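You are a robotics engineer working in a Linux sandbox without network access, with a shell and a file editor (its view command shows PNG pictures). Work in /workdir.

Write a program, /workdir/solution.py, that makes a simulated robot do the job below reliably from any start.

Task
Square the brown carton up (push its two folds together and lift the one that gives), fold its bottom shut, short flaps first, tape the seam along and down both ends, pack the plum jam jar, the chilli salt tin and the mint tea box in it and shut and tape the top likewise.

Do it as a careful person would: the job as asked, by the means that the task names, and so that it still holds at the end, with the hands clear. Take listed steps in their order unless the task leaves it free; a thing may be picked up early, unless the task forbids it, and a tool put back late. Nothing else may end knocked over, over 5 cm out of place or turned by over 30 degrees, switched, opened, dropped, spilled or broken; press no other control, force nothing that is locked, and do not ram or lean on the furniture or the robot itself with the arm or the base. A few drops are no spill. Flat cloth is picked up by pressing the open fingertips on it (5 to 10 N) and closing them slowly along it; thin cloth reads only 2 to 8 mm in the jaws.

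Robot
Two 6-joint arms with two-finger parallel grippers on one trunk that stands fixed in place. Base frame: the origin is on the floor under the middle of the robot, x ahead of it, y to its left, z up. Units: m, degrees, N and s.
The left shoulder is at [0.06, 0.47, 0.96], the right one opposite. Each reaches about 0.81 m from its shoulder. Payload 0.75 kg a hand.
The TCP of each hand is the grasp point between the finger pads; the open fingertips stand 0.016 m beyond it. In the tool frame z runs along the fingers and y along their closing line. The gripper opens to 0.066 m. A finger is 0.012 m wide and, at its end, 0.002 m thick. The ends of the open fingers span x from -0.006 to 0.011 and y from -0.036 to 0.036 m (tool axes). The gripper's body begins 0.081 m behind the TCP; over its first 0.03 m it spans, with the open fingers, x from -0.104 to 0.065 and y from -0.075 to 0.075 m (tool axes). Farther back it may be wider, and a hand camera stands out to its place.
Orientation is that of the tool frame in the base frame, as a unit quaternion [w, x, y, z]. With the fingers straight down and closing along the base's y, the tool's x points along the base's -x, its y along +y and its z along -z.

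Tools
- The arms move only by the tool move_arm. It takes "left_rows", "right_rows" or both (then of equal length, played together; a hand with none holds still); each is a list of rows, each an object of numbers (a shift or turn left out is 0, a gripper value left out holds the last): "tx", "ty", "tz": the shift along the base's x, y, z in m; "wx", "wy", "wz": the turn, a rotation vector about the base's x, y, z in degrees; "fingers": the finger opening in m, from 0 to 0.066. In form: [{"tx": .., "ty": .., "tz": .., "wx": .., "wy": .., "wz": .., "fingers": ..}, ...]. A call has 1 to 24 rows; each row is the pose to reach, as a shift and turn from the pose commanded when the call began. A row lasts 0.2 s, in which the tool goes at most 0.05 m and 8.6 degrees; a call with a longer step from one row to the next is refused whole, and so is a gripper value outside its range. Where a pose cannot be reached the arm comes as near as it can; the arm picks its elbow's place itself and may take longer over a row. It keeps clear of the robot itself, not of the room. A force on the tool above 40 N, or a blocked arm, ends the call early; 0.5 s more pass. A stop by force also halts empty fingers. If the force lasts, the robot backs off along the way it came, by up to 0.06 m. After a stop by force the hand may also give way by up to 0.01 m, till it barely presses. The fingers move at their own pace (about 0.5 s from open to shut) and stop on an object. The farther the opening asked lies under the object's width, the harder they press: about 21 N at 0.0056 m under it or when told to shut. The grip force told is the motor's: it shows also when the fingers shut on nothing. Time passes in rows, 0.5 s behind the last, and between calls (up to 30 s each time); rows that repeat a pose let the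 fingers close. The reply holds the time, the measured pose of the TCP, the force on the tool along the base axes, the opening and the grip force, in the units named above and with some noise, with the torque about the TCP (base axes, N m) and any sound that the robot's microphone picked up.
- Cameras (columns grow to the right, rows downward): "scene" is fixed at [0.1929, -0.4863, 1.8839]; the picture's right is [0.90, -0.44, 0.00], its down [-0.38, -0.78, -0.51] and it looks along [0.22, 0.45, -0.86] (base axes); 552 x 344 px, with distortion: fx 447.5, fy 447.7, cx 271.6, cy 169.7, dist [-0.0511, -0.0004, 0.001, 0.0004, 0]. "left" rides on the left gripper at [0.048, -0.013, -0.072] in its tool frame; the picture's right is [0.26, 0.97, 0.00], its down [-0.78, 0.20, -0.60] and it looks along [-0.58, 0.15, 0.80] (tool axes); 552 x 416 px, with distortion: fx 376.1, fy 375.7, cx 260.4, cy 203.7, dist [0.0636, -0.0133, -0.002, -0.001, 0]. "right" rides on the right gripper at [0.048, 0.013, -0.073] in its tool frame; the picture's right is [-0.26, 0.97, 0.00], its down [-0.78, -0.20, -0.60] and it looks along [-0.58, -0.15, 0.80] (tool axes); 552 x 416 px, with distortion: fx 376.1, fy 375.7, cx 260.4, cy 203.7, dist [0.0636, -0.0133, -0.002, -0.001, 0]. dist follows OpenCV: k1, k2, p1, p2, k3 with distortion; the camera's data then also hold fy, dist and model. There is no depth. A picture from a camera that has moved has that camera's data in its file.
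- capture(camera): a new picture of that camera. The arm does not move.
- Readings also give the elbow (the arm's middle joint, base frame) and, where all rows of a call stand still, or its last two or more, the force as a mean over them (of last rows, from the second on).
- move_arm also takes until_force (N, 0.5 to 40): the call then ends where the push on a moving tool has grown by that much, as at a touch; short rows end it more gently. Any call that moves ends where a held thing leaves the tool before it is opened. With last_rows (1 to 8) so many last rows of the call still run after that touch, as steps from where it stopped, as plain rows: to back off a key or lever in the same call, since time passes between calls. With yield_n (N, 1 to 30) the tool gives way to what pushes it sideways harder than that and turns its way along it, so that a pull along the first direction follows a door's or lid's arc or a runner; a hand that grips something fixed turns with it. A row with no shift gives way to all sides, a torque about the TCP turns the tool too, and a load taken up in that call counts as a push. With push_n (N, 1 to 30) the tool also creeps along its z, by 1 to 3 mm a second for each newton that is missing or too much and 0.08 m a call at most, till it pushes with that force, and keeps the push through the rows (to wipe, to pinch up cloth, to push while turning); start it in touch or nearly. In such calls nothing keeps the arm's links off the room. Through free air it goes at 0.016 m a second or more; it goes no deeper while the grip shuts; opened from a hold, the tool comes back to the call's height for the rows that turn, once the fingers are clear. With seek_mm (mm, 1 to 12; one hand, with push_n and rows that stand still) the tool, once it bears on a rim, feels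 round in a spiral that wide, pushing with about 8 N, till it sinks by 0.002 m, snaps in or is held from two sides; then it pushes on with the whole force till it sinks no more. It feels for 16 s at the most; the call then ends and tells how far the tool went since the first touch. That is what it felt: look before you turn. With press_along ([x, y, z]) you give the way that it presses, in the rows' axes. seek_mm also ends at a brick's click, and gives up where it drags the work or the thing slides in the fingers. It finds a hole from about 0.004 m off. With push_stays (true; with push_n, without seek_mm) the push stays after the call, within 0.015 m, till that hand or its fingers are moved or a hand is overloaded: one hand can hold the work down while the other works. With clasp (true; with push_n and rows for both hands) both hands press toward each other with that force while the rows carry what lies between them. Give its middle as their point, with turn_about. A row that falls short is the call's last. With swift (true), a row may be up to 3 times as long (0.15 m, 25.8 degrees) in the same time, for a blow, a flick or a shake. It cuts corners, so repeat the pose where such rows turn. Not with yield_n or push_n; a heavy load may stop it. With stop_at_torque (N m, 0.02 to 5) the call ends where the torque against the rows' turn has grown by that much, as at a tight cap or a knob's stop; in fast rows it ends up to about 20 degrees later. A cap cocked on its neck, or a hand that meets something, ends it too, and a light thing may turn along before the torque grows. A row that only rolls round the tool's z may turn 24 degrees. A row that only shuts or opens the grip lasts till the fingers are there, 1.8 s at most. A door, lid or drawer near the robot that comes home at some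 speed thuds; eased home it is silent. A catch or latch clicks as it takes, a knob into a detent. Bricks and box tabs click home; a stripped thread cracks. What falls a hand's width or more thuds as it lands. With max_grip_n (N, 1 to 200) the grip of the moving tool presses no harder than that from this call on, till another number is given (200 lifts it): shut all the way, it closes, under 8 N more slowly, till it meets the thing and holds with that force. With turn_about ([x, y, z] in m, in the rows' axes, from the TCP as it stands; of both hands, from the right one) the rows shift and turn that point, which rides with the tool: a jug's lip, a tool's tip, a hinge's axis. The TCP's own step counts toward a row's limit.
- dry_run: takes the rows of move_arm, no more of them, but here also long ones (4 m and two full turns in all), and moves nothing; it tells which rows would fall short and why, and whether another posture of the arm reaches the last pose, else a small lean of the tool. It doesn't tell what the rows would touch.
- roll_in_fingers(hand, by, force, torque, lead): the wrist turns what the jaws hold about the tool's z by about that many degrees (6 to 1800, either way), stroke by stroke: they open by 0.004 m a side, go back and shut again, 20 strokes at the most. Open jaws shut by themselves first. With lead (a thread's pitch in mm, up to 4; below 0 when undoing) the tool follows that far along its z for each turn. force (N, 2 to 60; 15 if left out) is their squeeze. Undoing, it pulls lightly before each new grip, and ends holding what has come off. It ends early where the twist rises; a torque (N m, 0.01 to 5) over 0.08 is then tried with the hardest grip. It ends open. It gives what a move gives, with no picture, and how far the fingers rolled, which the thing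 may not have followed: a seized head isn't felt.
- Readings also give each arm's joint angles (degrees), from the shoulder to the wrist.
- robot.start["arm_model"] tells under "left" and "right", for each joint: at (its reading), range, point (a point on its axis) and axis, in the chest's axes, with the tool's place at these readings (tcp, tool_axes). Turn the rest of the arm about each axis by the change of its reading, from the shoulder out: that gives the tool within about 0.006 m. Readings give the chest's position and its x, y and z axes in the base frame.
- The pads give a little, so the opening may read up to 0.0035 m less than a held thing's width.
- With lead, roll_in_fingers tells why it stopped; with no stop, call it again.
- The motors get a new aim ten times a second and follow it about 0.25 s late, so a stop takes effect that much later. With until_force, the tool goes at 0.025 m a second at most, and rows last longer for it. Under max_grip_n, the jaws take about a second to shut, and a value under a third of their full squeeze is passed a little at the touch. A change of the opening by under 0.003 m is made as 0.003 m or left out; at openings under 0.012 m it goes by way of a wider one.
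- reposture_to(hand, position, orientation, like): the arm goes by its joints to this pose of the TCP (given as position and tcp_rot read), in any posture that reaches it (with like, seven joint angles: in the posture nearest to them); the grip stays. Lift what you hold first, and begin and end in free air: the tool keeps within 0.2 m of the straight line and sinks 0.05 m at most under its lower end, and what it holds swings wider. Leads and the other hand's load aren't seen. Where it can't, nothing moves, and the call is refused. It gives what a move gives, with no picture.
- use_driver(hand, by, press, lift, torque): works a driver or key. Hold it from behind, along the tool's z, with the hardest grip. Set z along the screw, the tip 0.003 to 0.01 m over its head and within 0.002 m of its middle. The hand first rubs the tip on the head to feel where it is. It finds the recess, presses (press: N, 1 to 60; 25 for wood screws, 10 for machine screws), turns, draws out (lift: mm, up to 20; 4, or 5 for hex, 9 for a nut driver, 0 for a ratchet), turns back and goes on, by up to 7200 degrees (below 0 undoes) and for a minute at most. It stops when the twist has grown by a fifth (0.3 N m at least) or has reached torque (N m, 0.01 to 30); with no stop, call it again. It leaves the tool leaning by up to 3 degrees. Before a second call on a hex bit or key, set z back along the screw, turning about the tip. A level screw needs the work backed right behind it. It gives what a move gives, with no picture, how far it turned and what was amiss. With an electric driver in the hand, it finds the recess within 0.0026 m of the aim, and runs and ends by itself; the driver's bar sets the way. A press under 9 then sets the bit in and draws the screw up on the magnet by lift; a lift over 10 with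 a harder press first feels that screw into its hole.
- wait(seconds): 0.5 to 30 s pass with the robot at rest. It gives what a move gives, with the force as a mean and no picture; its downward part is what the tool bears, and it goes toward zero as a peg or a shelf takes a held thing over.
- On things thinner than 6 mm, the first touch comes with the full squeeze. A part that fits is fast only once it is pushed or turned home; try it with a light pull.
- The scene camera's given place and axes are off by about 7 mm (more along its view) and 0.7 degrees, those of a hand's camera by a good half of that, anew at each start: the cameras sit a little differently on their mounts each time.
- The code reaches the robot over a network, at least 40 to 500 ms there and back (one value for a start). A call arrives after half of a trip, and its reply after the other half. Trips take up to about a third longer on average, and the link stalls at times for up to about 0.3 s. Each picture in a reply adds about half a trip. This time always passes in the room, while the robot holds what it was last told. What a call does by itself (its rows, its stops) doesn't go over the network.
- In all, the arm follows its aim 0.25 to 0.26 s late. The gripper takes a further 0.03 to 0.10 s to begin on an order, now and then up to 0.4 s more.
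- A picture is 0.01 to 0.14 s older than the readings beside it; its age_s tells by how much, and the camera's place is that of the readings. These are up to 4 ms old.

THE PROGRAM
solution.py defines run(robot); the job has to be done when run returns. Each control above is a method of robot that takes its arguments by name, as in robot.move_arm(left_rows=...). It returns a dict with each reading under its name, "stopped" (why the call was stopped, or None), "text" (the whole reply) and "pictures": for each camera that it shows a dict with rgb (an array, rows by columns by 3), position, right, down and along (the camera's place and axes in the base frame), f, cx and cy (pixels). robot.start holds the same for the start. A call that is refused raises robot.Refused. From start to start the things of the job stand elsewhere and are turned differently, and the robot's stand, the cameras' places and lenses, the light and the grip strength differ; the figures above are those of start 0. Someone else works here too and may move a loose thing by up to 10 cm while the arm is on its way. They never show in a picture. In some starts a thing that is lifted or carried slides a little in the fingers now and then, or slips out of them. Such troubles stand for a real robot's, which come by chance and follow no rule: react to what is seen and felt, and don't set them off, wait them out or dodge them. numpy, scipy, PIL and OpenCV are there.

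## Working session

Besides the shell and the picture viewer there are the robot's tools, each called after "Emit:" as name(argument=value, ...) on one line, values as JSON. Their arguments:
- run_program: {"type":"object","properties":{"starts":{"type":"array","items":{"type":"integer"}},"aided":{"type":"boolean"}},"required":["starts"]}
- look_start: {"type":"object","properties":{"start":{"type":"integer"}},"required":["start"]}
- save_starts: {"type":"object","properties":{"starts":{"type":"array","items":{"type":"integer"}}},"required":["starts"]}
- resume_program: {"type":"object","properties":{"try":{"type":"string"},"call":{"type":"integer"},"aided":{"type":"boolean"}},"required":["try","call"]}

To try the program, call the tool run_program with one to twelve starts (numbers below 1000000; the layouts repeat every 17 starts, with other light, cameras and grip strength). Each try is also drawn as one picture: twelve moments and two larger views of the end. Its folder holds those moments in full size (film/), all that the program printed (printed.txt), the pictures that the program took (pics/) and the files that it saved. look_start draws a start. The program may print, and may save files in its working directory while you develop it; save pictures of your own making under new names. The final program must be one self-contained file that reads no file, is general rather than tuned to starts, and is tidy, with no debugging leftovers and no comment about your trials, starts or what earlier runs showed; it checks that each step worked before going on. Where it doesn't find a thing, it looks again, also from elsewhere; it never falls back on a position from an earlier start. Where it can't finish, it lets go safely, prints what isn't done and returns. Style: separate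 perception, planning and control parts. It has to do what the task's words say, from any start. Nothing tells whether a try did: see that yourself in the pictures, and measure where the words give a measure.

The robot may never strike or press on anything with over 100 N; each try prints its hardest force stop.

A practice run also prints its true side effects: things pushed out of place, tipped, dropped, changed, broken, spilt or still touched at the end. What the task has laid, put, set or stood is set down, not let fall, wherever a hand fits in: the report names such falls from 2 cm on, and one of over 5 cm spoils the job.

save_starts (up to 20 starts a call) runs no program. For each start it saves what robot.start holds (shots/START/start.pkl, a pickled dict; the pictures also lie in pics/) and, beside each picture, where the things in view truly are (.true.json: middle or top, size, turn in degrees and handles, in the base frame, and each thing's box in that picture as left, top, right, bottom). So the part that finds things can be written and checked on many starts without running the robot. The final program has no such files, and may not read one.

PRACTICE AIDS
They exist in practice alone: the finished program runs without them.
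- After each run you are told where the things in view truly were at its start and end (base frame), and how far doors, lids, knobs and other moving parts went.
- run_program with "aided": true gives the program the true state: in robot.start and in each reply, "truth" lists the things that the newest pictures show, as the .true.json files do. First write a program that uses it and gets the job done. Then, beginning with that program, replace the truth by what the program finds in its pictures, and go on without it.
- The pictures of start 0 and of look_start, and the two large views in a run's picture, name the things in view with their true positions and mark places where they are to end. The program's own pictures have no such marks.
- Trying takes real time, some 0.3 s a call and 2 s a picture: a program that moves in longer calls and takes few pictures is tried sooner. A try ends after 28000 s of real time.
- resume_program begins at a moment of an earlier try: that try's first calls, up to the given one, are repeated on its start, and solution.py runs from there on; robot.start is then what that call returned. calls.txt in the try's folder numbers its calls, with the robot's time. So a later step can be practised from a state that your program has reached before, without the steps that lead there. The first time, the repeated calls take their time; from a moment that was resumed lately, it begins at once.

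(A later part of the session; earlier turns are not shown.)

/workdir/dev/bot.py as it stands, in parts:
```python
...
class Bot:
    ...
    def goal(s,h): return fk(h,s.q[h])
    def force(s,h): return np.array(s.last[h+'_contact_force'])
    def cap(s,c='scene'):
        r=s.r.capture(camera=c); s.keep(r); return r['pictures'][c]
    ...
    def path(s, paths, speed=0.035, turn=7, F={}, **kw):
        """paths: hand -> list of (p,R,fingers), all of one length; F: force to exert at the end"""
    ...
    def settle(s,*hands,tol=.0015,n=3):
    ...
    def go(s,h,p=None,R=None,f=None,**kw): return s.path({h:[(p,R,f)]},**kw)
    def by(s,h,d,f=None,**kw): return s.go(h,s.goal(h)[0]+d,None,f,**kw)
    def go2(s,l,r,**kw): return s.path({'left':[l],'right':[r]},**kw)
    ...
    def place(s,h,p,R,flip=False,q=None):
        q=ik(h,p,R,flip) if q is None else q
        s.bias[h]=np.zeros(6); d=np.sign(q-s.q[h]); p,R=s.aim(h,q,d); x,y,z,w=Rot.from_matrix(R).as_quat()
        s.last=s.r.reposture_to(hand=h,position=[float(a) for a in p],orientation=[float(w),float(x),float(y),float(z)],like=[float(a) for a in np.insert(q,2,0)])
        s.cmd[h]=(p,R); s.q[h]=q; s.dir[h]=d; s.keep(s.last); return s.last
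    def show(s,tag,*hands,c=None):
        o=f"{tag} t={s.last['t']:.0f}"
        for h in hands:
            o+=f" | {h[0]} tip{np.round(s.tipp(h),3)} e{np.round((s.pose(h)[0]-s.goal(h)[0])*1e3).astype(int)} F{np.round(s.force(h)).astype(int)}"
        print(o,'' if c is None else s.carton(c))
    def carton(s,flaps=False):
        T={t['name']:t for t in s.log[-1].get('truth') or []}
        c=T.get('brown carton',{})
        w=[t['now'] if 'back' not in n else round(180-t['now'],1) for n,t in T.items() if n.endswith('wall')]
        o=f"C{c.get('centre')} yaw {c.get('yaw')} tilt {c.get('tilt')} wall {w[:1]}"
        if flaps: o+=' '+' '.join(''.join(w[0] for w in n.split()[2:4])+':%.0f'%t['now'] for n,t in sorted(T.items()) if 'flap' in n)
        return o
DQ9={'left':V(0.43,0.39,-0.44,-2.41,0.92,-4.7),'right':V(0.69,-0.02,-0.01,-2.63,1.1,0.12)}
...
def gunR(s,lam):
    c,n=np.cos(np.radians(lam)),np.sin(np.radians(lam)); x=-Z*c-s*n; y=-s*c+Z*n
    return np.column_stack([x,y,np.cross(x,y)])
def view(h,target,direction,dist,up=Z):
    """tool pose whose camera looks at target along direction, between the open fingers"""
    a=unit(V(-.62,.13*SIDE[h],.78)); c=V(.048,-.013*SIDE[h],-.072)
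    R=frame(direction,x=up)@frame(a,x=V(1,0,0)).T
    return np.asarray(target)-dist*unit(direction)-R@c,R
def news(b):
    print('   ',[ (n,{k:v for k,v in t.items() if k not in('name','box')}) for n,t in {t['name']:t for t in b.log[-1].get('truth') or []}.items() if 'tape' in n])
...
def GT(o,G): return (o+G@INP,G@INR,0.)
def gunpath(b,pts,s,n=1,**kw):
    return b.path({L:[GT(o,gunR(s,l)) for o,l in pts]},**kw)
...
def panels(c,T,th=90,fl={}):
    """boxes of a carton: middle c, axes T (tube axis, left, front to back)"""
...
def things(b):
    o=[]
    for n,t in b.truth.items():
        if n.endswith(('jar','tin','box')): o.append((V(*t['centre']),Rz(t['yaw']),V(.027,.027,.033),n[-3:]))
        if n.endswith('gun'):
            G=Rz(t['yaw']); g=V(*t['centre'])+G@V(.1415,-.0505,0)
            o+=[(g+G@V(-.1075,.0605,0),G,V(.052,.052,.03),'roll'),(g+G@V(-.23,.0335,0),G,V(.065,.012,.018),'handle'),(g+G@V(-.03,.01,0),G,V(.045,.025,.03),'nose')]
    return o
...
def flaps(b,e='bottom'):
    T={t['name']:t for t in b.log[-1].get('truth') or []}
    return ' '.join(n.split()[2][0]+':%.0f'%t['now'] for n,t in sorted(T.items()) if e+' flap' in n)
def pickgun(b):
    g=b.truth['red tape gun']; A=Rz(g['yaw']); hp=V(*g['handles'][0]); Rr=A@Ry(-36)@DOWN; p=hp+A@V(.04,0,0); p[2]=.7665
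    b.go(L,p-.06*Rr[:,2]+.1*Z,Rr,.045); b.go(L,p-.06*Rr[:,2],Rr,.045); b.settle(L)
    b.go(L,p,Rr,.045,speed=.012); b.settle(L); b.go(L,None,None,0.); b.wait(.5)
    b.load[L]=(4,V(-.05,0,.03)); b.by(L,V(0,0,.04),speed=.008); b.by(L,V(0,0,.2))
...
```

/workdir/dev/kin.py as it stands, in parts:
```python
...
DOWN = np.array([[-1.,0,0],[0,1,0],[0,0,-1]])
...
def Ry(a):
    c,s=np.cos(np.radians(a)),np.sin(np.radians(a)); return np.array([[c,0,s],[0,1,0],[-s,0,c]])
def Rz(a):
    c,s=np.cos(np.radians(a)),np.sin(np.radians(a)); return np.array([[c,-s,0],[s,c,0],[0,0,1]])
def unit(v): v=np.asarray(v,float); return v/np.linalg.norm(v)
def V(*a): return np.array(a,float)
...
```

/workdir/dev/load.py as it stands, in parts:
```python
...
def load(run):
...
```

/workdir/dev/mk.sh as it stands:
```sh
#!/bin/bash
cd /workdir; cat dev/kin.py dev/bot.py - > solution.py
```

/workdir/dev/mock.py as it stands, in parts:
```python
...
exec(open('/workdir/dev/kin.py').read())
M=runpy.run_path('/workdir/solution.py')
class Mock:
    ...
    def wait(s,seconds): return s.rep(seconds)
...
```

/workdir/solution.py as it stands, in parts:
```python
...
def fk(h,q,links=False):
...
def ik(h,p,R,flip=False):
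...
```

```bash
cd /workdir; python3 - <<'EOF'
s=open('dev/bot.py').read()
s=s.replace("def pickgun(b):","def pickgun(b,flip=None):").replace("    b.go(L,p-.06*Rr[:,2]+.1*Z,Rr,.045); b.go(L,p-.06*Rr[:,2],Rr,.045)","    if flip is not None: b.place(L,p-.06*Rr[:,2]+.2*Z,Rr,flip)\n    b.go(L,p-.06*Rr[:,2]+.1*Z,Rr,.045); b.go(L,p-.06*Rr[:,2],Rr,.045)")
open('dev/bot.py','w').write(s)
EOF
dev/mk.sh <<'EOF'
@guarded
def run(robot,S):
    b=S['b']=Bot(robot,DQ9,'037_start9'); b.f={L:0,R:0}
    c=V(.357,.027,.9145); A=Rz(-47.3); W=lambda *a:c+A@V(*a); s=A[:,1]
    b.obst=panels(c-.0505*Z,A@Ry(90),fl=dict(lb=90,rb=90,fb=53,bb=50))+things(b)
    RH=A@Ry(62)@DOWN; bar=lambda n,l,z,f=.04:(W(n,l,z)-RH@V(-.003,0,.016),RH,f)
    b.go2((b.goal(L)[0]+A@V(-.06,0,.05),None,0),(b.goal(R)[0]+A@V(.05,0,.05),None,0))
    b.go(L,V(.30,.33,1.0),DOWN); b.obst=b.obst[:12]; pickgun(b,True)
    b.go(R,*bar(-.025,.03,.07)); b.settle(R); b.obst=panels(c-.0505*Z,A@Ry(90),fl=dict(lb=90,rb=90,fb=90,bb=90))
    b.go(R,*bar(-.02,.03,0),speed=.01,F={R:-9*Z}); b.cap(); b.show('hold',R); print(flaps(b),'|',flaps(b,'top'),b.carton())
    def G(pts,**k): gunpath(b,[(W(0,l,z),lam) for l,z,lam in pts],s,**k)
    gunpath(b,[(W(-.22,.0,.10),30),(W(-.16,-.16,.05),5)],s); G([(-.15,.02,0),(-.135,-.045,0)]); b.settle(L)
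    def tell(t): b.cap(); b.cap(L); b.show(t,L); print('    ',flaps(b),b.carton()); news(b)
    G([(-.1205,-.045,0)],speed=.005,F={L:5*s}); tell('wall')
    G([(-.1205,0,0)],speed=.008,F={L:5*s}); tell('edge')
    G([(-.1085-.012*np.cos(a),.012*np.sin(a),0) for a in (.5,1,1.57)]+[(-.06,.012,0)],speed=.008,F={L:-9*Z}); tell('top')
    b.by(R,A@V(0,0,.02)); b.by(R,A@V(.12,0,.02))
    G([(.03,.012,0),(.09,.012,0)],speed=.012,F={L:-9*Z}); tell('far'); b.cap(R)
EOF
python3 dev/mock.py 9 037
```

```text
MOCK: t=159 line 292 close l-gun-table:-7
MOCK: t=166 line 294 close r-finger-bb:3
['solution.py", line 177, in run', 'solution.py", line 296, in run', 'tion.py", line 196, in gunpath', 'olution.py", line 107, in path'] <run_path>.Unreach: left [0.3658 0.308  1.0548] [  30.3952  -14.9598  109.2926  175.2881  -66.3524 -112.7501]
mock done, t=168
```

```bash
cd /workdir; cat >> dev/bot.py <<'EOF'
def jgo(b,h,p,R,f=None,lift=0,**kw):
    q0=b.q[h]; q1=min((ik(h,p,R,fl) for fl in (0,1)),key=lambda q:abs(q[4]-q0[4])+1e3*(q[4]*q0[4]<0)); n=int(np.abs(q1-q0).max()/5)+1
    P=[fk(h,q0+(q1-q0)*i/n) for i in range(1,n+1)]
    return b.path({h:[(p+lift*np.sin(np.pi*(i+1)/n)*Z,R,f) for i,(p,R) in enumerate(P)]},**kw)
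EOF
python3 - <<'EOF'
s=open('/workdir/solution.py').read(); s=s[s.index('@guarded\ndef run(robot,S)'):]
s=s.replace("gunpath(b,[(W(-.22,.0,.10),30),(W(-.16,-.16,.05),5)],s); G(","b.by(L,V(0,0,.12)); jgo(b,L,*GT(W(-.05,-.15,.06),gunR(s,0))); G(")
open('/workdir/tmp/e.py','w').write(s)
EOF
dev/mk.sh < tmp/e.py; python3 dev/mock.py 9 037
```

```text
MOCK: t=159 line 296 close l-gun-table:-7
MOCK: t=166 line 298 close r-finger-bb:3
MOCK: t=181 line 302 close l-gun-r:3
MOCK: t=182 line 303 close l-gun-r:3
['solution.py", line 177, in run', 'solution.py", line 305, in run', '/solution.py", line 153, in by', '/solution.py", line 152, in go', 'olution.py", line 107, in path'] <run_path>.Unreach: right [ 0.4555 -0.0355  0.9647] None
mock done, t=187
```

```bash
cd /workdir; sed -i 's/b.by(R,A@V(.12,0,.02))/b.by(R,V(0.03,-.15,.02))/' tmp/e.py; dev/mk.sh < tmp/e.py; python3 dev/mock.py 9 037
```

```text
MOCK: t=159 line 296 close l-gun-table:-7
MOCK: t=166 line 298 close r-finger-bb:3
MOCK: t=181 line 302 close l-gun-r:3
MOCK: t=182 line 303 close l-gun-r:3
['solution.py", line 177, in run', 'solution.py", line 306, in run', 'r/solution.py", line 299, in G', 'tion.py", line 196, in gunpath', 'olution.py", line 107, in path'] <run_path>.Unreach: left [0.3893 0.0554 1.1202] [ 53.2608   3.293   88.1382 172.7295 -38.9477   9.5061]
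mock done, t=189
```

Emit:
resume_program(try="037_start9", call=70, aided=true)

```text
start 9: the program ran to its end; ended at 206 s after 35 calls; force stops 0; side effects: carton front bottom is still touched; tape gun is still touched; carton back bottom is still touched; picture: runs/038_start9/film.png
truly, at the start (base frame, m): brown carton middle [0.415, 0.07, 0.742], turned -90.0 degrees; plum jam jar middle [0.583, -0.303, 0.775], turned 97.0 degrees; brown carton inside top [0.372, 0.07, 0.818], turned -90.0 degrees; chilli salt tin middle [0.494, -0.313, 0.77], turned 97.0 degrees; mint tea box middle [0.404, -0.324, 0.777], turned 97.0 degrees; brown carton left bottom flap middle [0.332, 0.1, 0.748], turned to 0.0 degrees (shut 90.0, open 0.0); brown carton front bottom flap middle [0.328, 0.07, 0.742], turned to 0.0 degrees (shut 90.0, open 0.0); brown carton left wall middle [0.415, 0.1, 0.748], turned to 2.0 degrees (shut 90.0, open 0.0); pantry tray middle [0.494, -0.313, 0.746], turned 97.0 degrees; brown carton right wall middle [0.414, -0.11, 0.744], turned to 2.0 degrees (shut 90.0, open 0.0); brown carton left top flap middle [0.497, 0.1, 0.748], turned to 0.0 degrees (shut 90.0, open 0.0); brown carton front top flap middle [0.501, 0.07, 0.742], turned to 0.0 degrees (shut 90.0, open 0.0); brown carton back wall middle [0.414, -0.08, 0.751], turned to 178.0 degrees (shut 90.0, open 0.0); brown carton back bottom flap middle [0.328, -0.08, 0.751], turned to 0.0 degrees (shut 90.0, open 0.0); brown carton back top flap middle [0.501, -0.08, 0.751], turned to 0.0 degrees (shut 90.0, open 0.0); red tape gun middle [0.456, 0.35, 0.769], turned 0.0 degrees
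truly, at the end (base frame, m): brown carton middle [0.426, -0.029, 0.864], turned -166.0 degrees; brown carton inside top [0.444, -0.103, 0.906], turned -166.0 degrees; chilli salt tin middle [0.494, -0.313, 0.77], turned 97.0 degrees; mint tea box middle [0.404, -0.324, 0.777], turned 97.0 degrees; brown carton front bottom flap middle [0.433, -0.06, 0.933], turned to 56.7 degrees (shut 90.0, open 0.0); brown carton right bottom flap middle [0.374, -0.122, 0.907], turned to 92.1 degrees (shut 90.0, open 0.0); brown carton back bottom flap middle [0.449, -0.15, 0.935], turned to 52.6 degrees (shut 90.0, open 0.0); red tape gun middle [0.268, -0.048, 1.046], turned 147.0 degrees; brown carton left bottom flap middle [0.507, -0.086, 0.909], turned to 89.5 degrees (shut 90.0, open 0.0); brown carton right wall middle [0.337, -0.129, 0.864], turned to 87.4 degrees (shut 90.0, open 0.0); brown carton front top flap middle [0.426, -0.029, 0.778], turned to 0.8 degrees (shut 90.0, open 0.0); brown carton right top flap middle [0.337, -0.129, 0.782], turned to -0.0 degrees (shut 90.0, open 0.0); pantry tray middle [0.494, -0.313, 0.746], turned 97.0 degrees; leaflet middle [0.805, 0.05, 0.873], turned -90.0 degrees
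truly, parts that move: brown carton left bottom flap turns from 90 (shut) to 0 (open) degrees: 0 at the start, 0 to 149.3 on the way, 89.5 at the end; brown carton front bottom flap turns from 90 (shut) to 0 (open) degrees: 0 at the start, 0 to 90.3 on the way, 56.7 at the end; brown carton left wall turns from 90 (shut) to 0 (open) degrees: 2 at the start, 2 to 87.4 on the way, 87.4 at the end; brown carton right wall turns from 90 (shut) to 0 (open) degrees: 2 at the start, 2 to 92.5 on the way, 87.4 at the end; brown carton left top flap turns from 90 (shut) to 0 (open) degrees: 0 at the start, 0 to 0 on the way, 0 at the end; brown carton front top flap turns from 90 (shut) to 0 (open) degrees: 0 at the start, 0 to 4.1 on the way, 0.8 at the end; brown carton back wall turns from 90 (shut) to 0 (open) degrees: 178 at the start, 87.5 to 178 on the way, 92.6 at the end; brown carton back bottom flap turns from 90 (shut) to 0 (open) degrees: 0 at the start, 0 to 87.2 on the way, 52.6 at the end
hold t=177 | r tip[0.368 0.06  0.917] e[ 4 -3  0] F[-2 -1 12] 
b:87 f:90 l:90 r:92 | b:2 f:1 r:-0 C[0.311, 0.084, 0.864] yaw -137.0 tilt 90 wall [87.4]
wall t=194 | l tip[ 0.258 -0.084  1.055] e[6 4 2] F[-1 -8 -3] 
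     b:87 f:90 l:90 r:92 C[0.312, 0.085, 0.864] yaw -137.0 tilt 90 wall [87.4]
    [('red tape gun', {'centre': [0.235, -0.089, 1.012], 'size': [0.307, 0.125, 0.058], 'yaw': 179.0, 'tilt': 90, 'foot_top_z': [0.858, 1.165], 'handles': [[0.248, -0.077, 1.105]]})]
edge t=197 | l tip[ 0.26  -0.083  1.099] e[8 5 1] F[-2 -1 -5] 
     b:87 f:90 l:90 r:92 C[0.312, 0.085, 0.864] yaw -137.0 tilt 90 wall [87.4]
    [('red tape gun', {'centre': [0.237, -0.088, 1.057], 'size': [0.307, 0.125, 0.058], 'yaw': -134.0, 'tilt': 90, 'foot_top_z': [0.903, 1.211], 'handles': [[0.25, -0.076, 1.15]]})]
top t=201 | l tip[ 0.276 -0.054  1.091] e[-20  -7 -18] F[-2 -8 -3] 
     b:87 f:90 l:90 r:92 C[0.312, 0.085, 0.864] yaw -137.0 tilt 90 wall [87.4]
    [('red tape gun', {'centre': [0.245, -0.062, 1.051], 'size': [0.307, 0.125, 0.058], 'yaw': -158.0, 'tilt': 86, 'foot_top_z': [0.888, 1.214], 'handles': [[0.273, -0.044, 1.14]]})]
['solution.py", line 177, in run', 'solution.py", line 306, in run', ' "solution.py", line 299, in G', 'tion.py", line 196, in gunpath', 'olution.py", line 107, in path'] <run_path>.Unreach: left [0.3893 0.0554 1.1202] [ 53.2608   3.293   88.1382 172.7295 -38.9477   9.5061]
```

View /workdir/runs/038_start9/film.png

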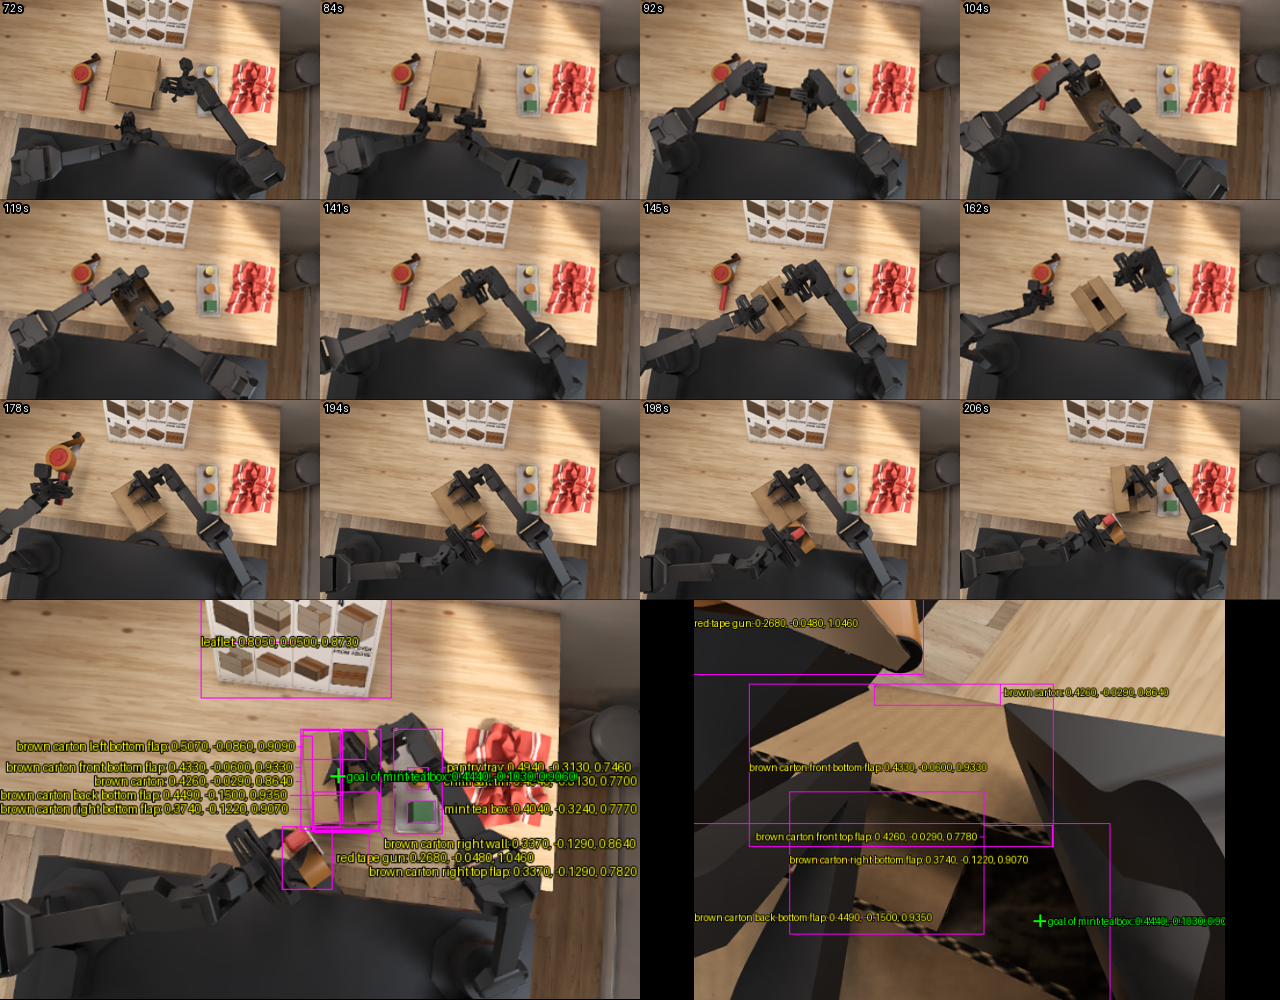

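```bash
cd /workdir; ls runs/038_start9/pics/*.png | tail -9; cat dev/mont.py; tail -22 runs/038_start9/calls.txt | cut -c1-110
```

```text
runs/038_start9/pics/092_scene.png
runs/038_start9/pics/114_scene.png
runs/038_start9/pics/122_scene.png
runs/038_start9/pics/123_left.png
runs/038_start9/pics/125_scene.png
runs/038_start9/pics/126_left.png
runs/038_start9/pics/128_scene.png
runs/038_start9/pics/129_left.png
import sys
from PIL import Image, ImageDraw
def mont(files,out,cols=3,scale=1.0,rot=False):
    ims=[Image.open(f).convert('RGB') for f in files]
    w=int(max(i.width for i in ims)*scale); h=int(max(i.height for i in ims)*scale)
    rows=(len(ims)+cols-1)//cols
    W=Image.new('RGB',(w*min(cols,len(ims)),h*rows))
    for k,(i,f) in enumerate(zip(ims,files)):
        if rot and 'scene' not in f and 'film' not in f: i=i.rotate(180)
        i=i.resize((int(i.width*scale),int(i.height*scale)),Image.LANCZOS)
        ImageDraw.Draw(i).text((3,3),f.split('/')[-1][:-4],fill=(0,255,255))
        W.paste(i,((k%cols)*w,(k//cols)*h))
    W.save(out)
if __name__=='__main__':
    import argparse
    a=argparse.ArgumentParser(); a.add_argument('f',nargs='+'); a.add_argument('-o',default='/workdir/tmp/m.png'); a.add_argument('-c',type=int,default=3); a.add_argument('-s',type=float,default=1.0); a.add_argument('-r',action='store_true')
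    a=a.parse_args(); mont(a.f,a.o,a.c,a.s,a.r)
84 171.1 s move_arm
85 172.4 s move_arm
86 173.6 s move_arm
87 174.7 s move_arm
88 177.3 s move_arm
89 177.7 s capture
90 179.8 s move_arm
91 185.5 s move_arm
92 189.3 s move_arm
93 191.0 s move_arm
94 192.2 s move_arm
95 193.7 s move_arm
96 194.1 s capture
97 194.8 s capture
98 197.1 s move_arm
99 197.6 s capture
100 198.2 s capture
101 201.4 s move_arm
102 201.8 s capture
103 202.5 s capture
104 204.0 s move_arm
105 206.0 s move_arm
```

```bash
cd /workdir; P=runs/038_start9/pics; python3 dev/mont.py $P/123_left.png $P/126_left.png $P/129_left.png $P/128_scene.png -c 2 -r
```

```text
(no output)
```

View /workdir/tmp/m.png

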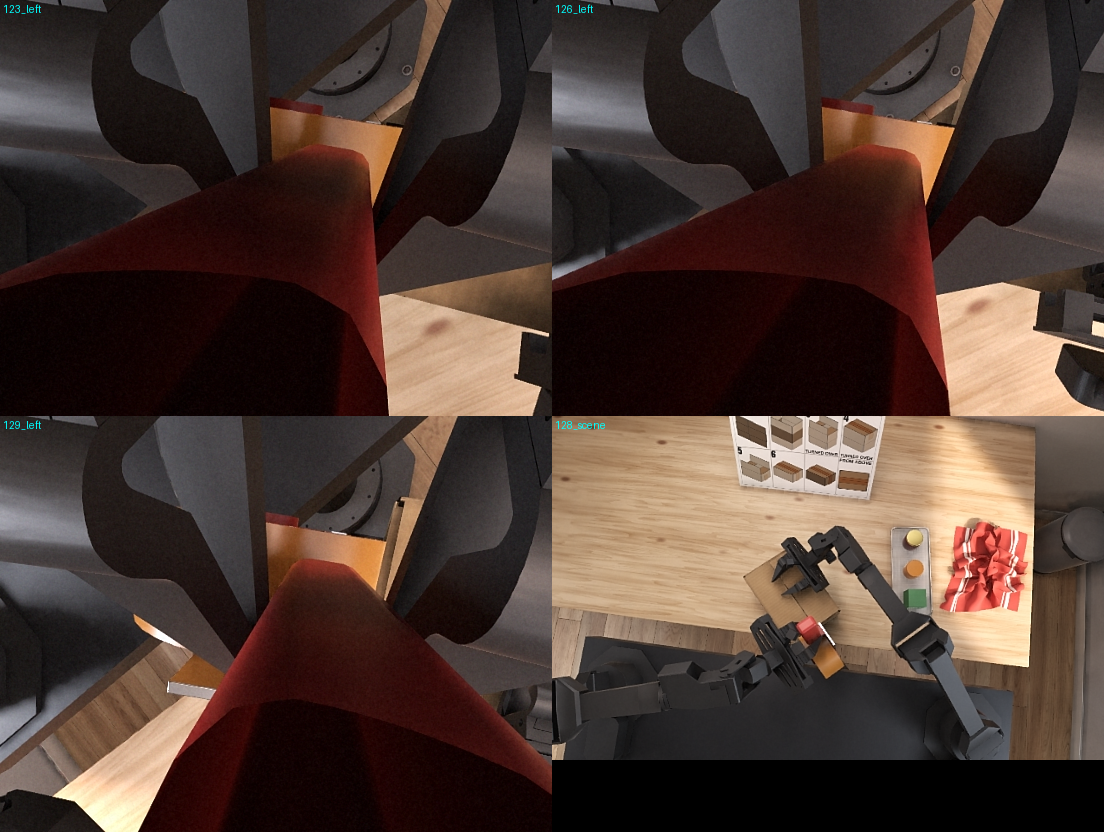

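```bash
cd /workdir; dev/mk.sh <<'EOF'
@guarded
def run(robot,S):
    b=S['b']=Bot(robot,DQ9,'038_start9'); b.f={L:0,R:.04}
    c=V(.357,.027,.9145); A=Rz(-47.3); W=lambda *a:c+A@V(*a); s=A[:,1]
    def G(pts,**k): gunpath(b,[(W(0,l,z),lam) for l,z,lam in pts],s,**k)
    def tell(t):
        b.cap(); b.cap(R); g=b.truth['red tape gun']; d=unit(V(*g['centre'])-V(*g['handles'][0]))
        print(t,b.last['t'],'F',(A.T@b.force(L)).round(),'gun',(A.T@(V(*g['centre'])-c)*1e3).round(),(A.T@(V(*g['handles'][0])-c)*1e3).round(),g['foot_top_z'],'w',b.last['left_gripper_width'],flaps(b)); return
    G([(-.1205,0,0)],speed=.006,F={L:5*s}); tell('edge')
    for a in (.5,1,1.57): G([(-.1085-.012*np.cos(a),.012*np.sin(a)+.003,0)],speed=.005,F={L:5*(s*np.cos(a)-Z*np.sin(a))})
    tell('corner')
    G([(-.06,.012,0)],speed=.006,F={L:-6*Z}); tell('top')
    G([(-.03,.012,0)],speed=.006,F={L:-6*Z}); tell('top')
    G([(-.03,.05,0)],speed=.006); tell('up')
    b.by(R,V(0,0,.01)); b.by(R,A@V(.02,0,.05),speed=.008); tell('free'); b.wait(3); tell('later')
    print([n for n in b.truth])
EOF
python3 dev/mock.py 9 038 193.7
```

```text
MOCK: t=201 line 301 close l-r-hands:9
MOCK: t=202 line 302 close l-r-hands:4
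MOCK: t=204 line 303 close l-r-hands:4
MOCK: t=205 line 303 close l-r-hands:6
mock done, t=210
```

Emit:
resume_program(try="038_start9", call=95, aided=true)

```text
start 9: the program ran to its end; ended at 225 s after 24 calls; force stops 0; side effects: tape gun is still touched; picture: runs/039_start9/film.png
truly, at the start (base frame, m): brown carton middle [0.415, 0.07, 0.742], turned -90.0 degrees; plum jam jar middle [0.583, -0.303, 0.775], turned 97.0 degrees; brown carton inside top [0.372, 0.07, 0.818], turned -90.0 degrees; chilli salt tin middle [0.494, -0.313, 0.77], turned 97.0 degrees; mint tea box middle [0.404, -0.324, 0.777], turned 97.0 degrees; brown carton left bottom flap middle [0.332, 0.1, 0.748], turned to 0.0 degrees (shut 90.0, open 0.0); brown carton front bottom flap middle [0.328, 0.07, 0.742], turned to 0.0 degrees (shut 90.0, open 0.0); brown carton left wall middle [0.415, 0.1, 0.748], turned to 2.0 degrees (shut 90.0, open 0.0); pantry tray middle [0.494, -0.313, 0.746], turned 97.0 degrees; brown carton right wall middle [0.414, -0.11, 0.744], turned to 2.0 degrees (shut 90.0, open 0.0); brown carton left top flap middle [0.497, 0.1, 0.748], turned to 0.0 degrees (shut 90.0, open 0.0); brown carton front top flap middle [0.501, 0.07, 0.742], turned to 0.0 degrees (shut 90.0, open 0.0); brown carton back wall middle [0.414, -0.08, 0.751], turned to 178.0 degrees (shut 90.0, open 0.0); brown carton back bottom flap middle [0.328, -0.08, 0.751], turned to 0.0 degrees (shut 90.0, open 0.0); brown carton back top flap middle [0.501, -0.08, 0.751], turned to 0.0 degrees (shut 90.0, open 0.0); red tape gun middle [0.456, 0.35, 0.769], turned 0.0 degrees
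truly, at the end (base frame, m): brown carton middle [0.313, 0.083, 0.864], turned -138.0 degrees; plum jam jar middle [0.583, -0.303, 0.775], turned 97.0 degrees; brown carton inside top [0.365, 0.027, 0.906], turned -138.0 degrees; chilli salt tin middle [0.494, -0.313, 0.77], turned 97.0 degrees; mint tea box middle [0.404, -0.324, 0.777], turned 97.0 degrees; brown carton back bottom flap middle [0.392, -0.013, 0.936], turned to 51.2 degrees (shut 90.0, open 0.0); red tape gun middle [0.297, -0.026, 1.105], turned 115.0 degrees; brown carton front bottom flap middle [0.335, 0.059, 0.932], turned to 58.2 degrees (shut 90.0, open 0.0); brown carton left bottom flap middle [0.413, 0.072, 0.909], turned to 89.4 degrees (shut 90.0, open 0.0); brown carton right bottom flap middle [0.313, -0.023, 0.907], turned to 92.1 degrees (shut 90.0, open 0.0); brown carton right wall middle [0.284, -0.048, 0.864], turned to 87.5 degrees (shut 90.0, open 0.0); brown carton front top flap middle [0.314, 0.083, 0.778], turned to 0.9 degrees (shut 90.0, open 0.0); leaflet middle [0.805, 0.05, 0.873], turned -90.0 degrees; pantry tray middle [0.494, -0.313, 0.746], turned 97.0 degrees
truly, parts that move: brown carton left bottom flap turns from 90 (shut) to 0 (open) degrees: 0 at the start, 0 to 90.1 on the way, 89.4 at the end; brown carton front bottom flap turns from 90 (shut) to 0 (open) degrees: 0 at the start, 0 to 90.3 on the way, 58.2 at the end; brown carton left wall turns from 90 (shut) to 0 (open) degrees: 2 at the start, 2 to 87.5 on the way, 87.5 at the end; brown carton right wall turns from 90 (shut) to 0 (open) degrees: 2 at the start, 2 to 87.5 on the way, 87.5 at the end; brown carton left top flap turns from 90 (shut) to 0 (open) degrees: 0 at the start, 0 to 0 on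 the way, 0 at the end; brown carton front top flap turns from 90 (shut) to 0 (open) degrees: 0 at the start, 0 to 2 on the way, 0.9 at the end; brown carton back wall turns from 90 (shut) to 0 (open) degrees: 178 at the start, 92.6 to 178 on the way, 92.6 at the end; brown carton back bottom flap turns from 90 (shut) to 0 (open) degrees: 0 at the start, 0 to 87.2 on the way, 51.2 at the end
edge 196.2 F [ 1. -2. -6.] gun [   3. -166.  142.] [   3. -148.  237.] [0.904, 1.211] w 0.0218 b:87 f:90 l:90 r:92
corner 201.6 F [ 5. -3. -2.] gun [  -2. -164.  144.] [   2. -146.  239.] [0.904, 1.215] w 0.0218 b:87 f:90 l:90 r:92
top 205.6 F [ 2. -6.  2.] gun [  -8. -135.  154.] [  -3. -106.  245.] [0.907, 1.231] w 0.023 b:87 f:90 l:90 r:92
top 209.0 F [ 4. -6.  1.] gun [ -7. -82. 152.] [  2. -66. 247.] [0.912, 1.223] w 0.0247 b:87 f:90 l:90 r:92
up 212.7 F [-4.  2. -7.] gun [ -2. -79. 190.] [  3. -64. 284.] [0.948, 1.26] w 0.022 b:87 f:90 l:90 r:92
free 217.8 F [-4.  1. -5.] gun [ -2. -80. 190.] [  4. -64. 284.] [0.949, 1.261] w 0.022 b:51 f:58 l:89 r:92
later 223.1 F [-3.  1. -5.] gun [ -2. -80. 190.] [  5. -64. 285.] [0.949, 1.261] w 0.022 b:51 f:58 l:89 r:92
['brown carton', 'plum jam jar', 'brown carton inside', 'chilli salt tin', 'mint tea box', 'brown carton front bottom flap', 'brown carton back bottom flap', 'brown carton left bottom flap', 'brown carton right bottom flap', 'brown carton back wall', 'brown carton right wall', 'brown carton front top flap', 'brown carton back top flap', 'brown carton right top flap', 'red tape gun', 'pantry tray', 'brown carton left wall', 'leaflet']
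```

```bash
cd /workdir; P=runs/039_start9/pics; ls $P/*.png | tail -14 | tr '\n' ' '; python3 dev/mont.py $(ls $P/*right.png | tail -7 | sed -n '2p;3p;4p;5p;7p') $(ls $P/*scene.png | tail -1) -c 3 -r
```

```text
runs/039_start9/pics/126_scene.png runs/039_start9/pics/127_right.png runs/039_start9/pics/131_scene.png runs/039_start9/pics/132_right.png runs/039_start9/pics/134_scene.png runs/039_start9/pics/135_right.png runs/039_start9/pics/137_scene.png runs/039_start9/pics/138_right.png runs/039_start9/pics/140_scene.png runs/039_start9/pics/141_right.png runs/039_start9/pics/144_scene.png runs/039_start9/pics/145_right.png runs/039_start9/pics/147_scene.png runs/039_start9/pics/148_right.png 
```

View /workdir/tmp/m.png

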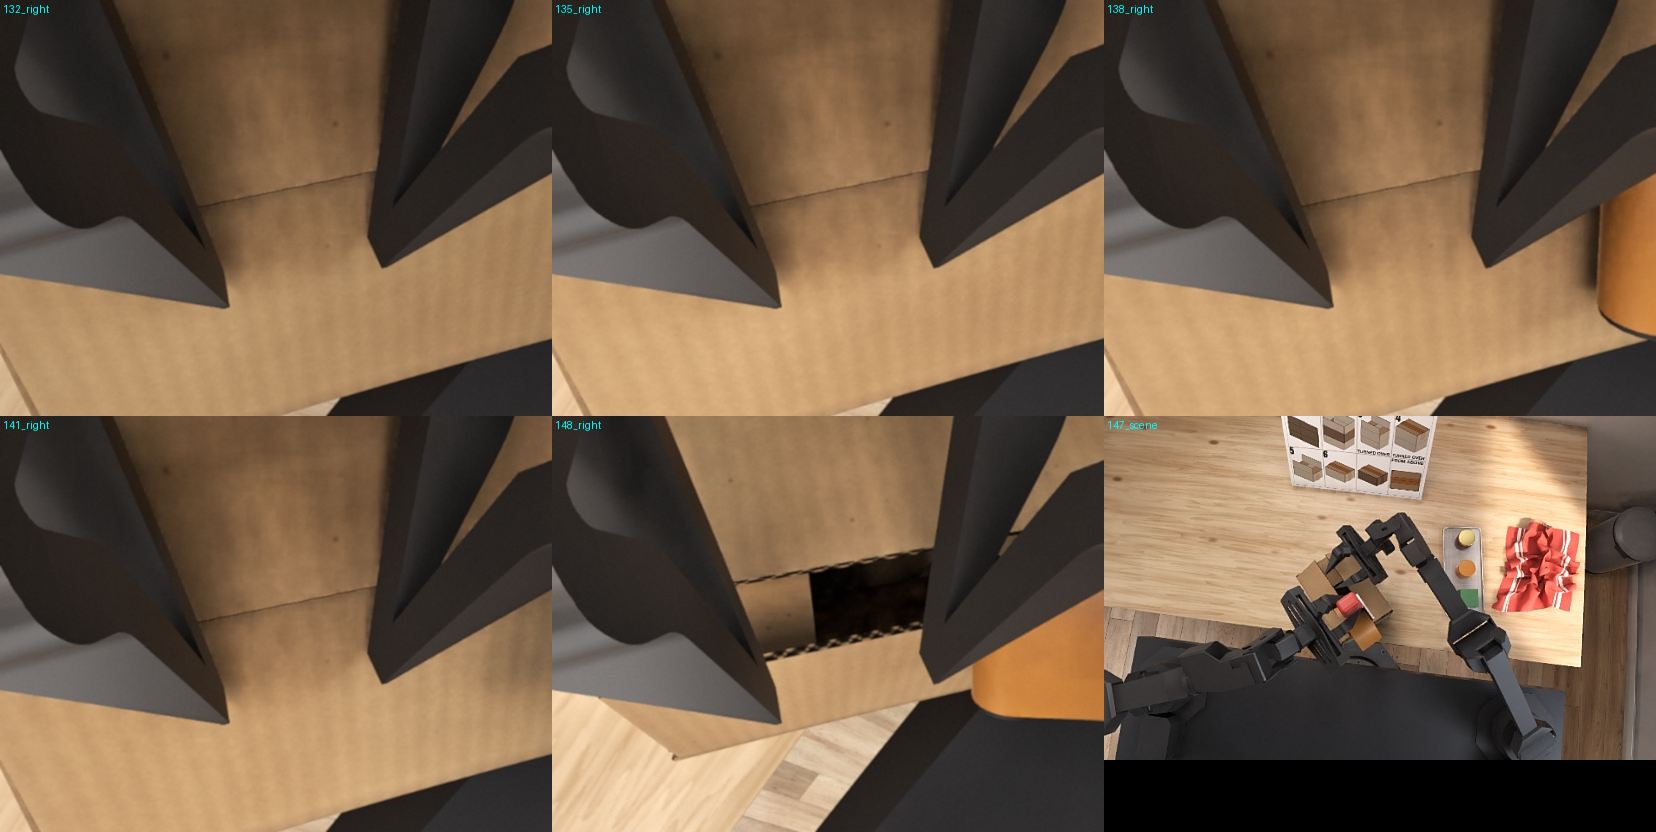

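```bash
cd /workdir; for r in runs/0*; do echo -n "$(basename $r):$(grep -c gun $r/solution.py)/$(ls $r/pics/*.png 2>/dev/null | wc -l) "; done; echo; python3 - <<'EOF'
import glob,json
import pickle,numpy as np
for d in sorted(glob.glob('/workdir/runs/0*'))[:31]:
    try: L=pickle.load(open(d+'/log.pkl','rb'))
    except Exception: continue
    o=[]
    for i,r in enumerate(L):
        for c in r.get('pics',{}):
            if c!='scene':
                for t in r.get('truth') or []:
                    if 'gun' in t['name']: o.append((i,c))
    if o: print(d[-10:],len(o))
EOF
```

```text
002_start1:/3 003_start0:0/10 004_start0:0/9 005_start3:0/6 006_start3:0/5 007_start3:0/3 008_start3:0/9 009_start3:0/6 010_start3:0/1 011_start9:0/36 012_start9:0/4 013_start9:/3 014_start9:2/13 015_start9:7/15 016_start9:4/11 017_start9:8/2 018_start9:3/3 019_start9:3/12 020_start9:3/10 021_start9:3/10 022_start9:3/11 023_start9:3/10 024_start9:3/11 025_start9:3/18 026_start9:3/14 027_start9:3/3 028_start9:4/7 029_start9:4/8 030_start9:4/6 031_start9:4/16 032_start9:4/12 033_start9:4/6 034_start9:4/9 035_start9:4/8 036_start9:4/15 037_start9:4/6 038_start9:11/8 039_start9:11/14 
005_start3 1
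008_start3 6
009_start3 2
011_start9 31
012_start9 3
014_start9 11
015_start9 14
016_start9 8
017_start9 2
018_start9 2
019_start9 3
020_start9 2
021_start9 2
022_start9 3
024_start9 4
025_start9 2
026_start9 2
030_start9 5
031_start9 2
032_start9 2grep: runs/002_start1/solution.py: No such file or directory
grep: runs/013_start9/solution.py: No such file or directory
```

View /workdir/runs/039_start9/film.png

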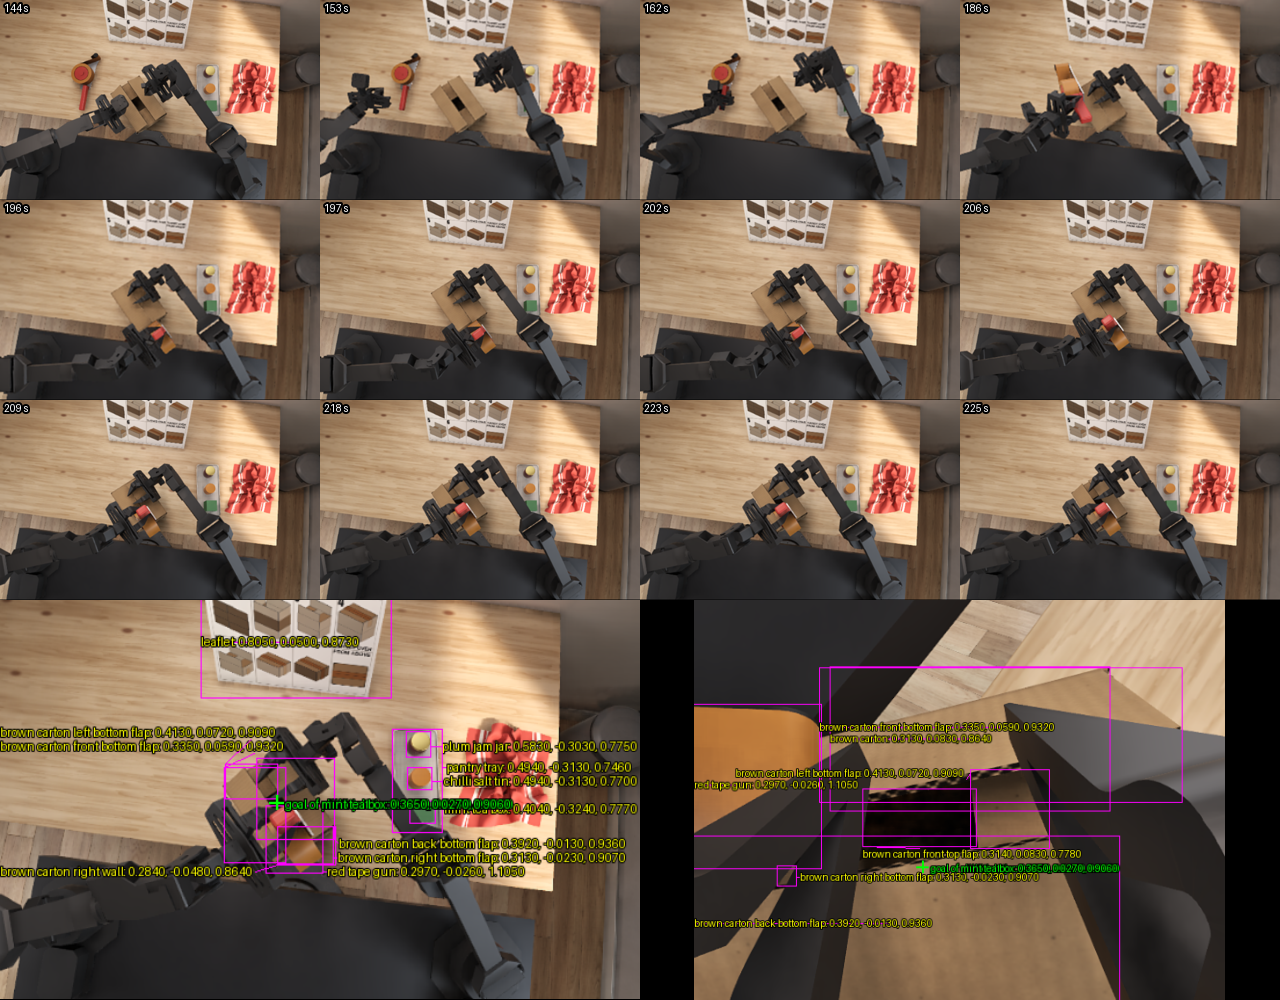

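```bash
cd /workdir; python3 dev/mont.py $(ls runs/014_start9/pics/*.png | grep -v scene | head -9) -c 3 -s .75 -r
```

```text
(no output)
```

View /workdir/tmp/m.png

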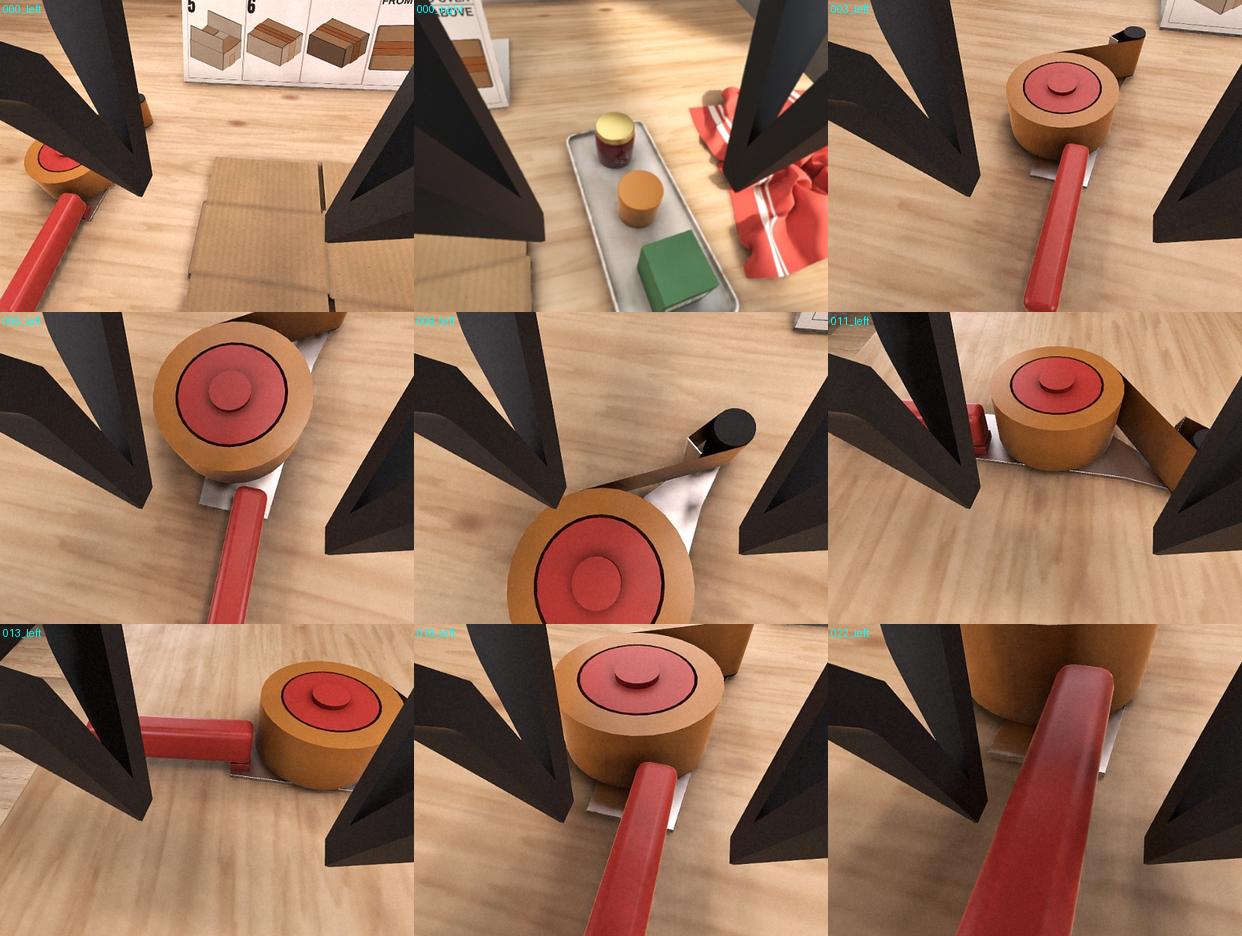

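```bash
cd /workdir; grep -c . runs/039_start9/calls.txt; tail -1 runs/039_start9/calls.txt; dev/mk.sh <<'EOF'
@guarded
def run(robot,S):
    b=S['b']=Bot(robot,DQ9,'039_start9'); b.f={L:0,R:.04}
    c=V(.357,.027,.9145); A=Rz(-47.3); W=lambda *a:c+A@V(*a); s=A[:,1]
    b.obst=panels(c-.0505*Z,A@Ry(90),fl=dict(lb=90,rb=90,fb=53,bb=50))+things(b)
    b.by(R,V(0,0,.03)); b.by(R,V(0,-.2,.03),f=.066)
    b.by(L,V(0,0,.03)); b.by(L,V(-.02,.12,0))
    b.place(R,*view(R,W(0,-.107,-.01),V(.35,.7,-.6),.24)); b.cap(R); b.cap()
EOF
python3 dev/mock.py 9 039
```

```text
119
119 224.1 s capture
MOCK: t=223 line 294 close r-fore-handle:3
MOCK: t=224 line 294 close l-r-hands:2 r-rail-handle:1 r-finger-handle:-2
MOCK: t=225 line 295 close l-gun-roll:-12
MOCK: t=226 line 295 close l-gun-roll:-29 l-gun-nose:-17
mock done, t=229
```

Emit:
resume_program(try="039_start9", call=119, aided=true)

```text
start 9: the program ran to its end; ended at 237 s after 7 calls; force stops 0; side effects: tape gun is still touched; picture: runs/040_start9/film.png
truly, at the start (base frame, m): brown carton middle [0.415, 0.07, 0.742], turned -90.0 degrees; plum jam jar middle [0.583, -0.303, 0.775], turned 97.0 degrees; brown carton inside top [0.372, 0.07, 0.818], turned -90.0 degrees; chilli salt tin middle [0.494, -0.313, 0.77], turned 97.0 degrees; mint tea box middle [0.404, -0.324, 0.777], turned 97.0 degrees; brown carton left bottom flap middle [0.332, 0.1, 0.748], turned to 0.0 degrees (shut 90.0, open 0.0); brown carton front bottom flap middle [0.328, 0.07, 0.742], turned to 0.0 degrees (shut 90.0, open 0.0); brown carton left wall middle [0.415, 0.1, 0.748], turned to 2.0 degrees (shut 90.0, open 0.0); pantry tray middle [0.494, -0.313, 0.746], turned 97.0 degrees; brown carton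 right wall middle [0.414, -0.11, 0.744], turned to 2.0 degrees (shut 90.0, open 0.0); brown carton left top flap middle [0.497, 0.1, 0.748], turned to 0.0 degrees (shut 90.0, open 0.0); brown carton front top flap middle [0.501, 0.07, 0.742], turned to 0.0 degrees (shut 90.0, open 0.0); brown carton back wall middle [0.414, -0.08, 0.751], turned to 178.0 degrees (shut 90.0, open 0.0); brown carton back bottom flap middle [0.328, -0.08, 0.751], turned to 0.0 degrees (shut 90.0, open 0.0); brown carton back top flap middle [0.501, -0.08, 0.751], turned to 0.0 degrees (shut 90.0, open 0.0); red tape gun middle [0.456, 0.35, 0.769], turned 0.0 degrees
truly, at the end (base frame, m): brown carton middle [0.313, 0.083, 0.864], turned -138.0 degrees; plum jam jar middle [0.583, -0.303, 0.775], turned 97.0 degrees; brown carton inside top [0.365, 0.027, 0.906], turned -138.0 degrees; chilli salt tin middle [0.494, -0.313, 0.77], turned 97.0 degrees; mint tea box middle [0.404, -0.324, 0.777], turned 97.0 degrees; red tape gun middle [0.274, 0.093, 1.134], turned 119.0 degrees; brown carton right bottom flap middle [0.313, -0.023, 0.907], turned to 92.1 degrees (shut 90.0, open 0.0); brown carton right wall middle [0.284, -0.048, 0.864], turned to 87.5 degrees (shut 90.0, open 0.0); brown carton back bottom flap middle [0.392, -0.013, 0.936], turned to 51.2 degrees (shut 90.0, open 0.0); brown carton front bottom flap middle [0.334, 0.061, 0.935], turned to 53.3 degrees (shut 90.0, open 0.0); brown carton right top flap middle [0.284, -0.047, 0.782], turned to -0.0 degrees (shut 90.0, open 0.0); brown carton back wall middle [0.412, -0.035, 0.864], turned to 92.5 degrees (shut 90.0, open 0.0); brown carton left bottom flap middle [0.413, 0.072, 0.909], turned to 89.4 degrees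 (shut 90.0, open 0.0); brown carton back top flap middle [0.411, -0.034, 0.778], turned to 1.8 degrees (shut 90.0, open 0.0); brown carton front top flap middle [0.314, 0.083, 0.778], turned to 0.9 degrees (shut 90.0, open 0.0); brown carton left wall middle [0.442, 0.096, 0.864], turned to 87.5 degrees (shut 90.0, open 0.0)
truly, parts that move: brown carton left bottom flap turns from 90 (shut) to 0 (open) degrees: 0 at the start, 0 to 90.1 on the way, 89.4 at the end; brown carton front bottom flap turns from 90 (shut) to 0 (open) degrees: 0 at the start, 0 to 90.3 on the way, 53.3 at the end; brown carton left wall turns from 90 (shut) to 0 (open) degrees: 2 at the start, 2 to 87.5 on the way, 87.5 at the end; brown carton right wall turns from 90 (shut) to 0 (open) degrees: 2 at the start, 2 to 87.5 on the way, 87.5 at the end; brown carton left top flap turns from 90 (shut) to 0 (open) degrees: 0 at the start, 0 to 0 on the way, 0 at the end; brown carton front top flap turns from 90 (shut) to 0 (open) degrees: 0 at the start, 0 to 0.9 on the way, 0.9 at the end; brown carton back wall turns from 90 (shut) to 0 (open) degrees: 178 at the start, 92.5 to 178 on the way, 92.5 at the end; brown carton back bottom flap turns from 90 (shut) to 0 (open) degrees: 0 at the start, 0 to 87.2 on the way, 51.2 at the end
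```

```bash
cd /workdir; P=$(ls -d runs/0* | tail -1)/pics; python3 dev/mont.py $(ls $P/*.png | tail -2) -c 2 -r
```

```text
(no output)
```

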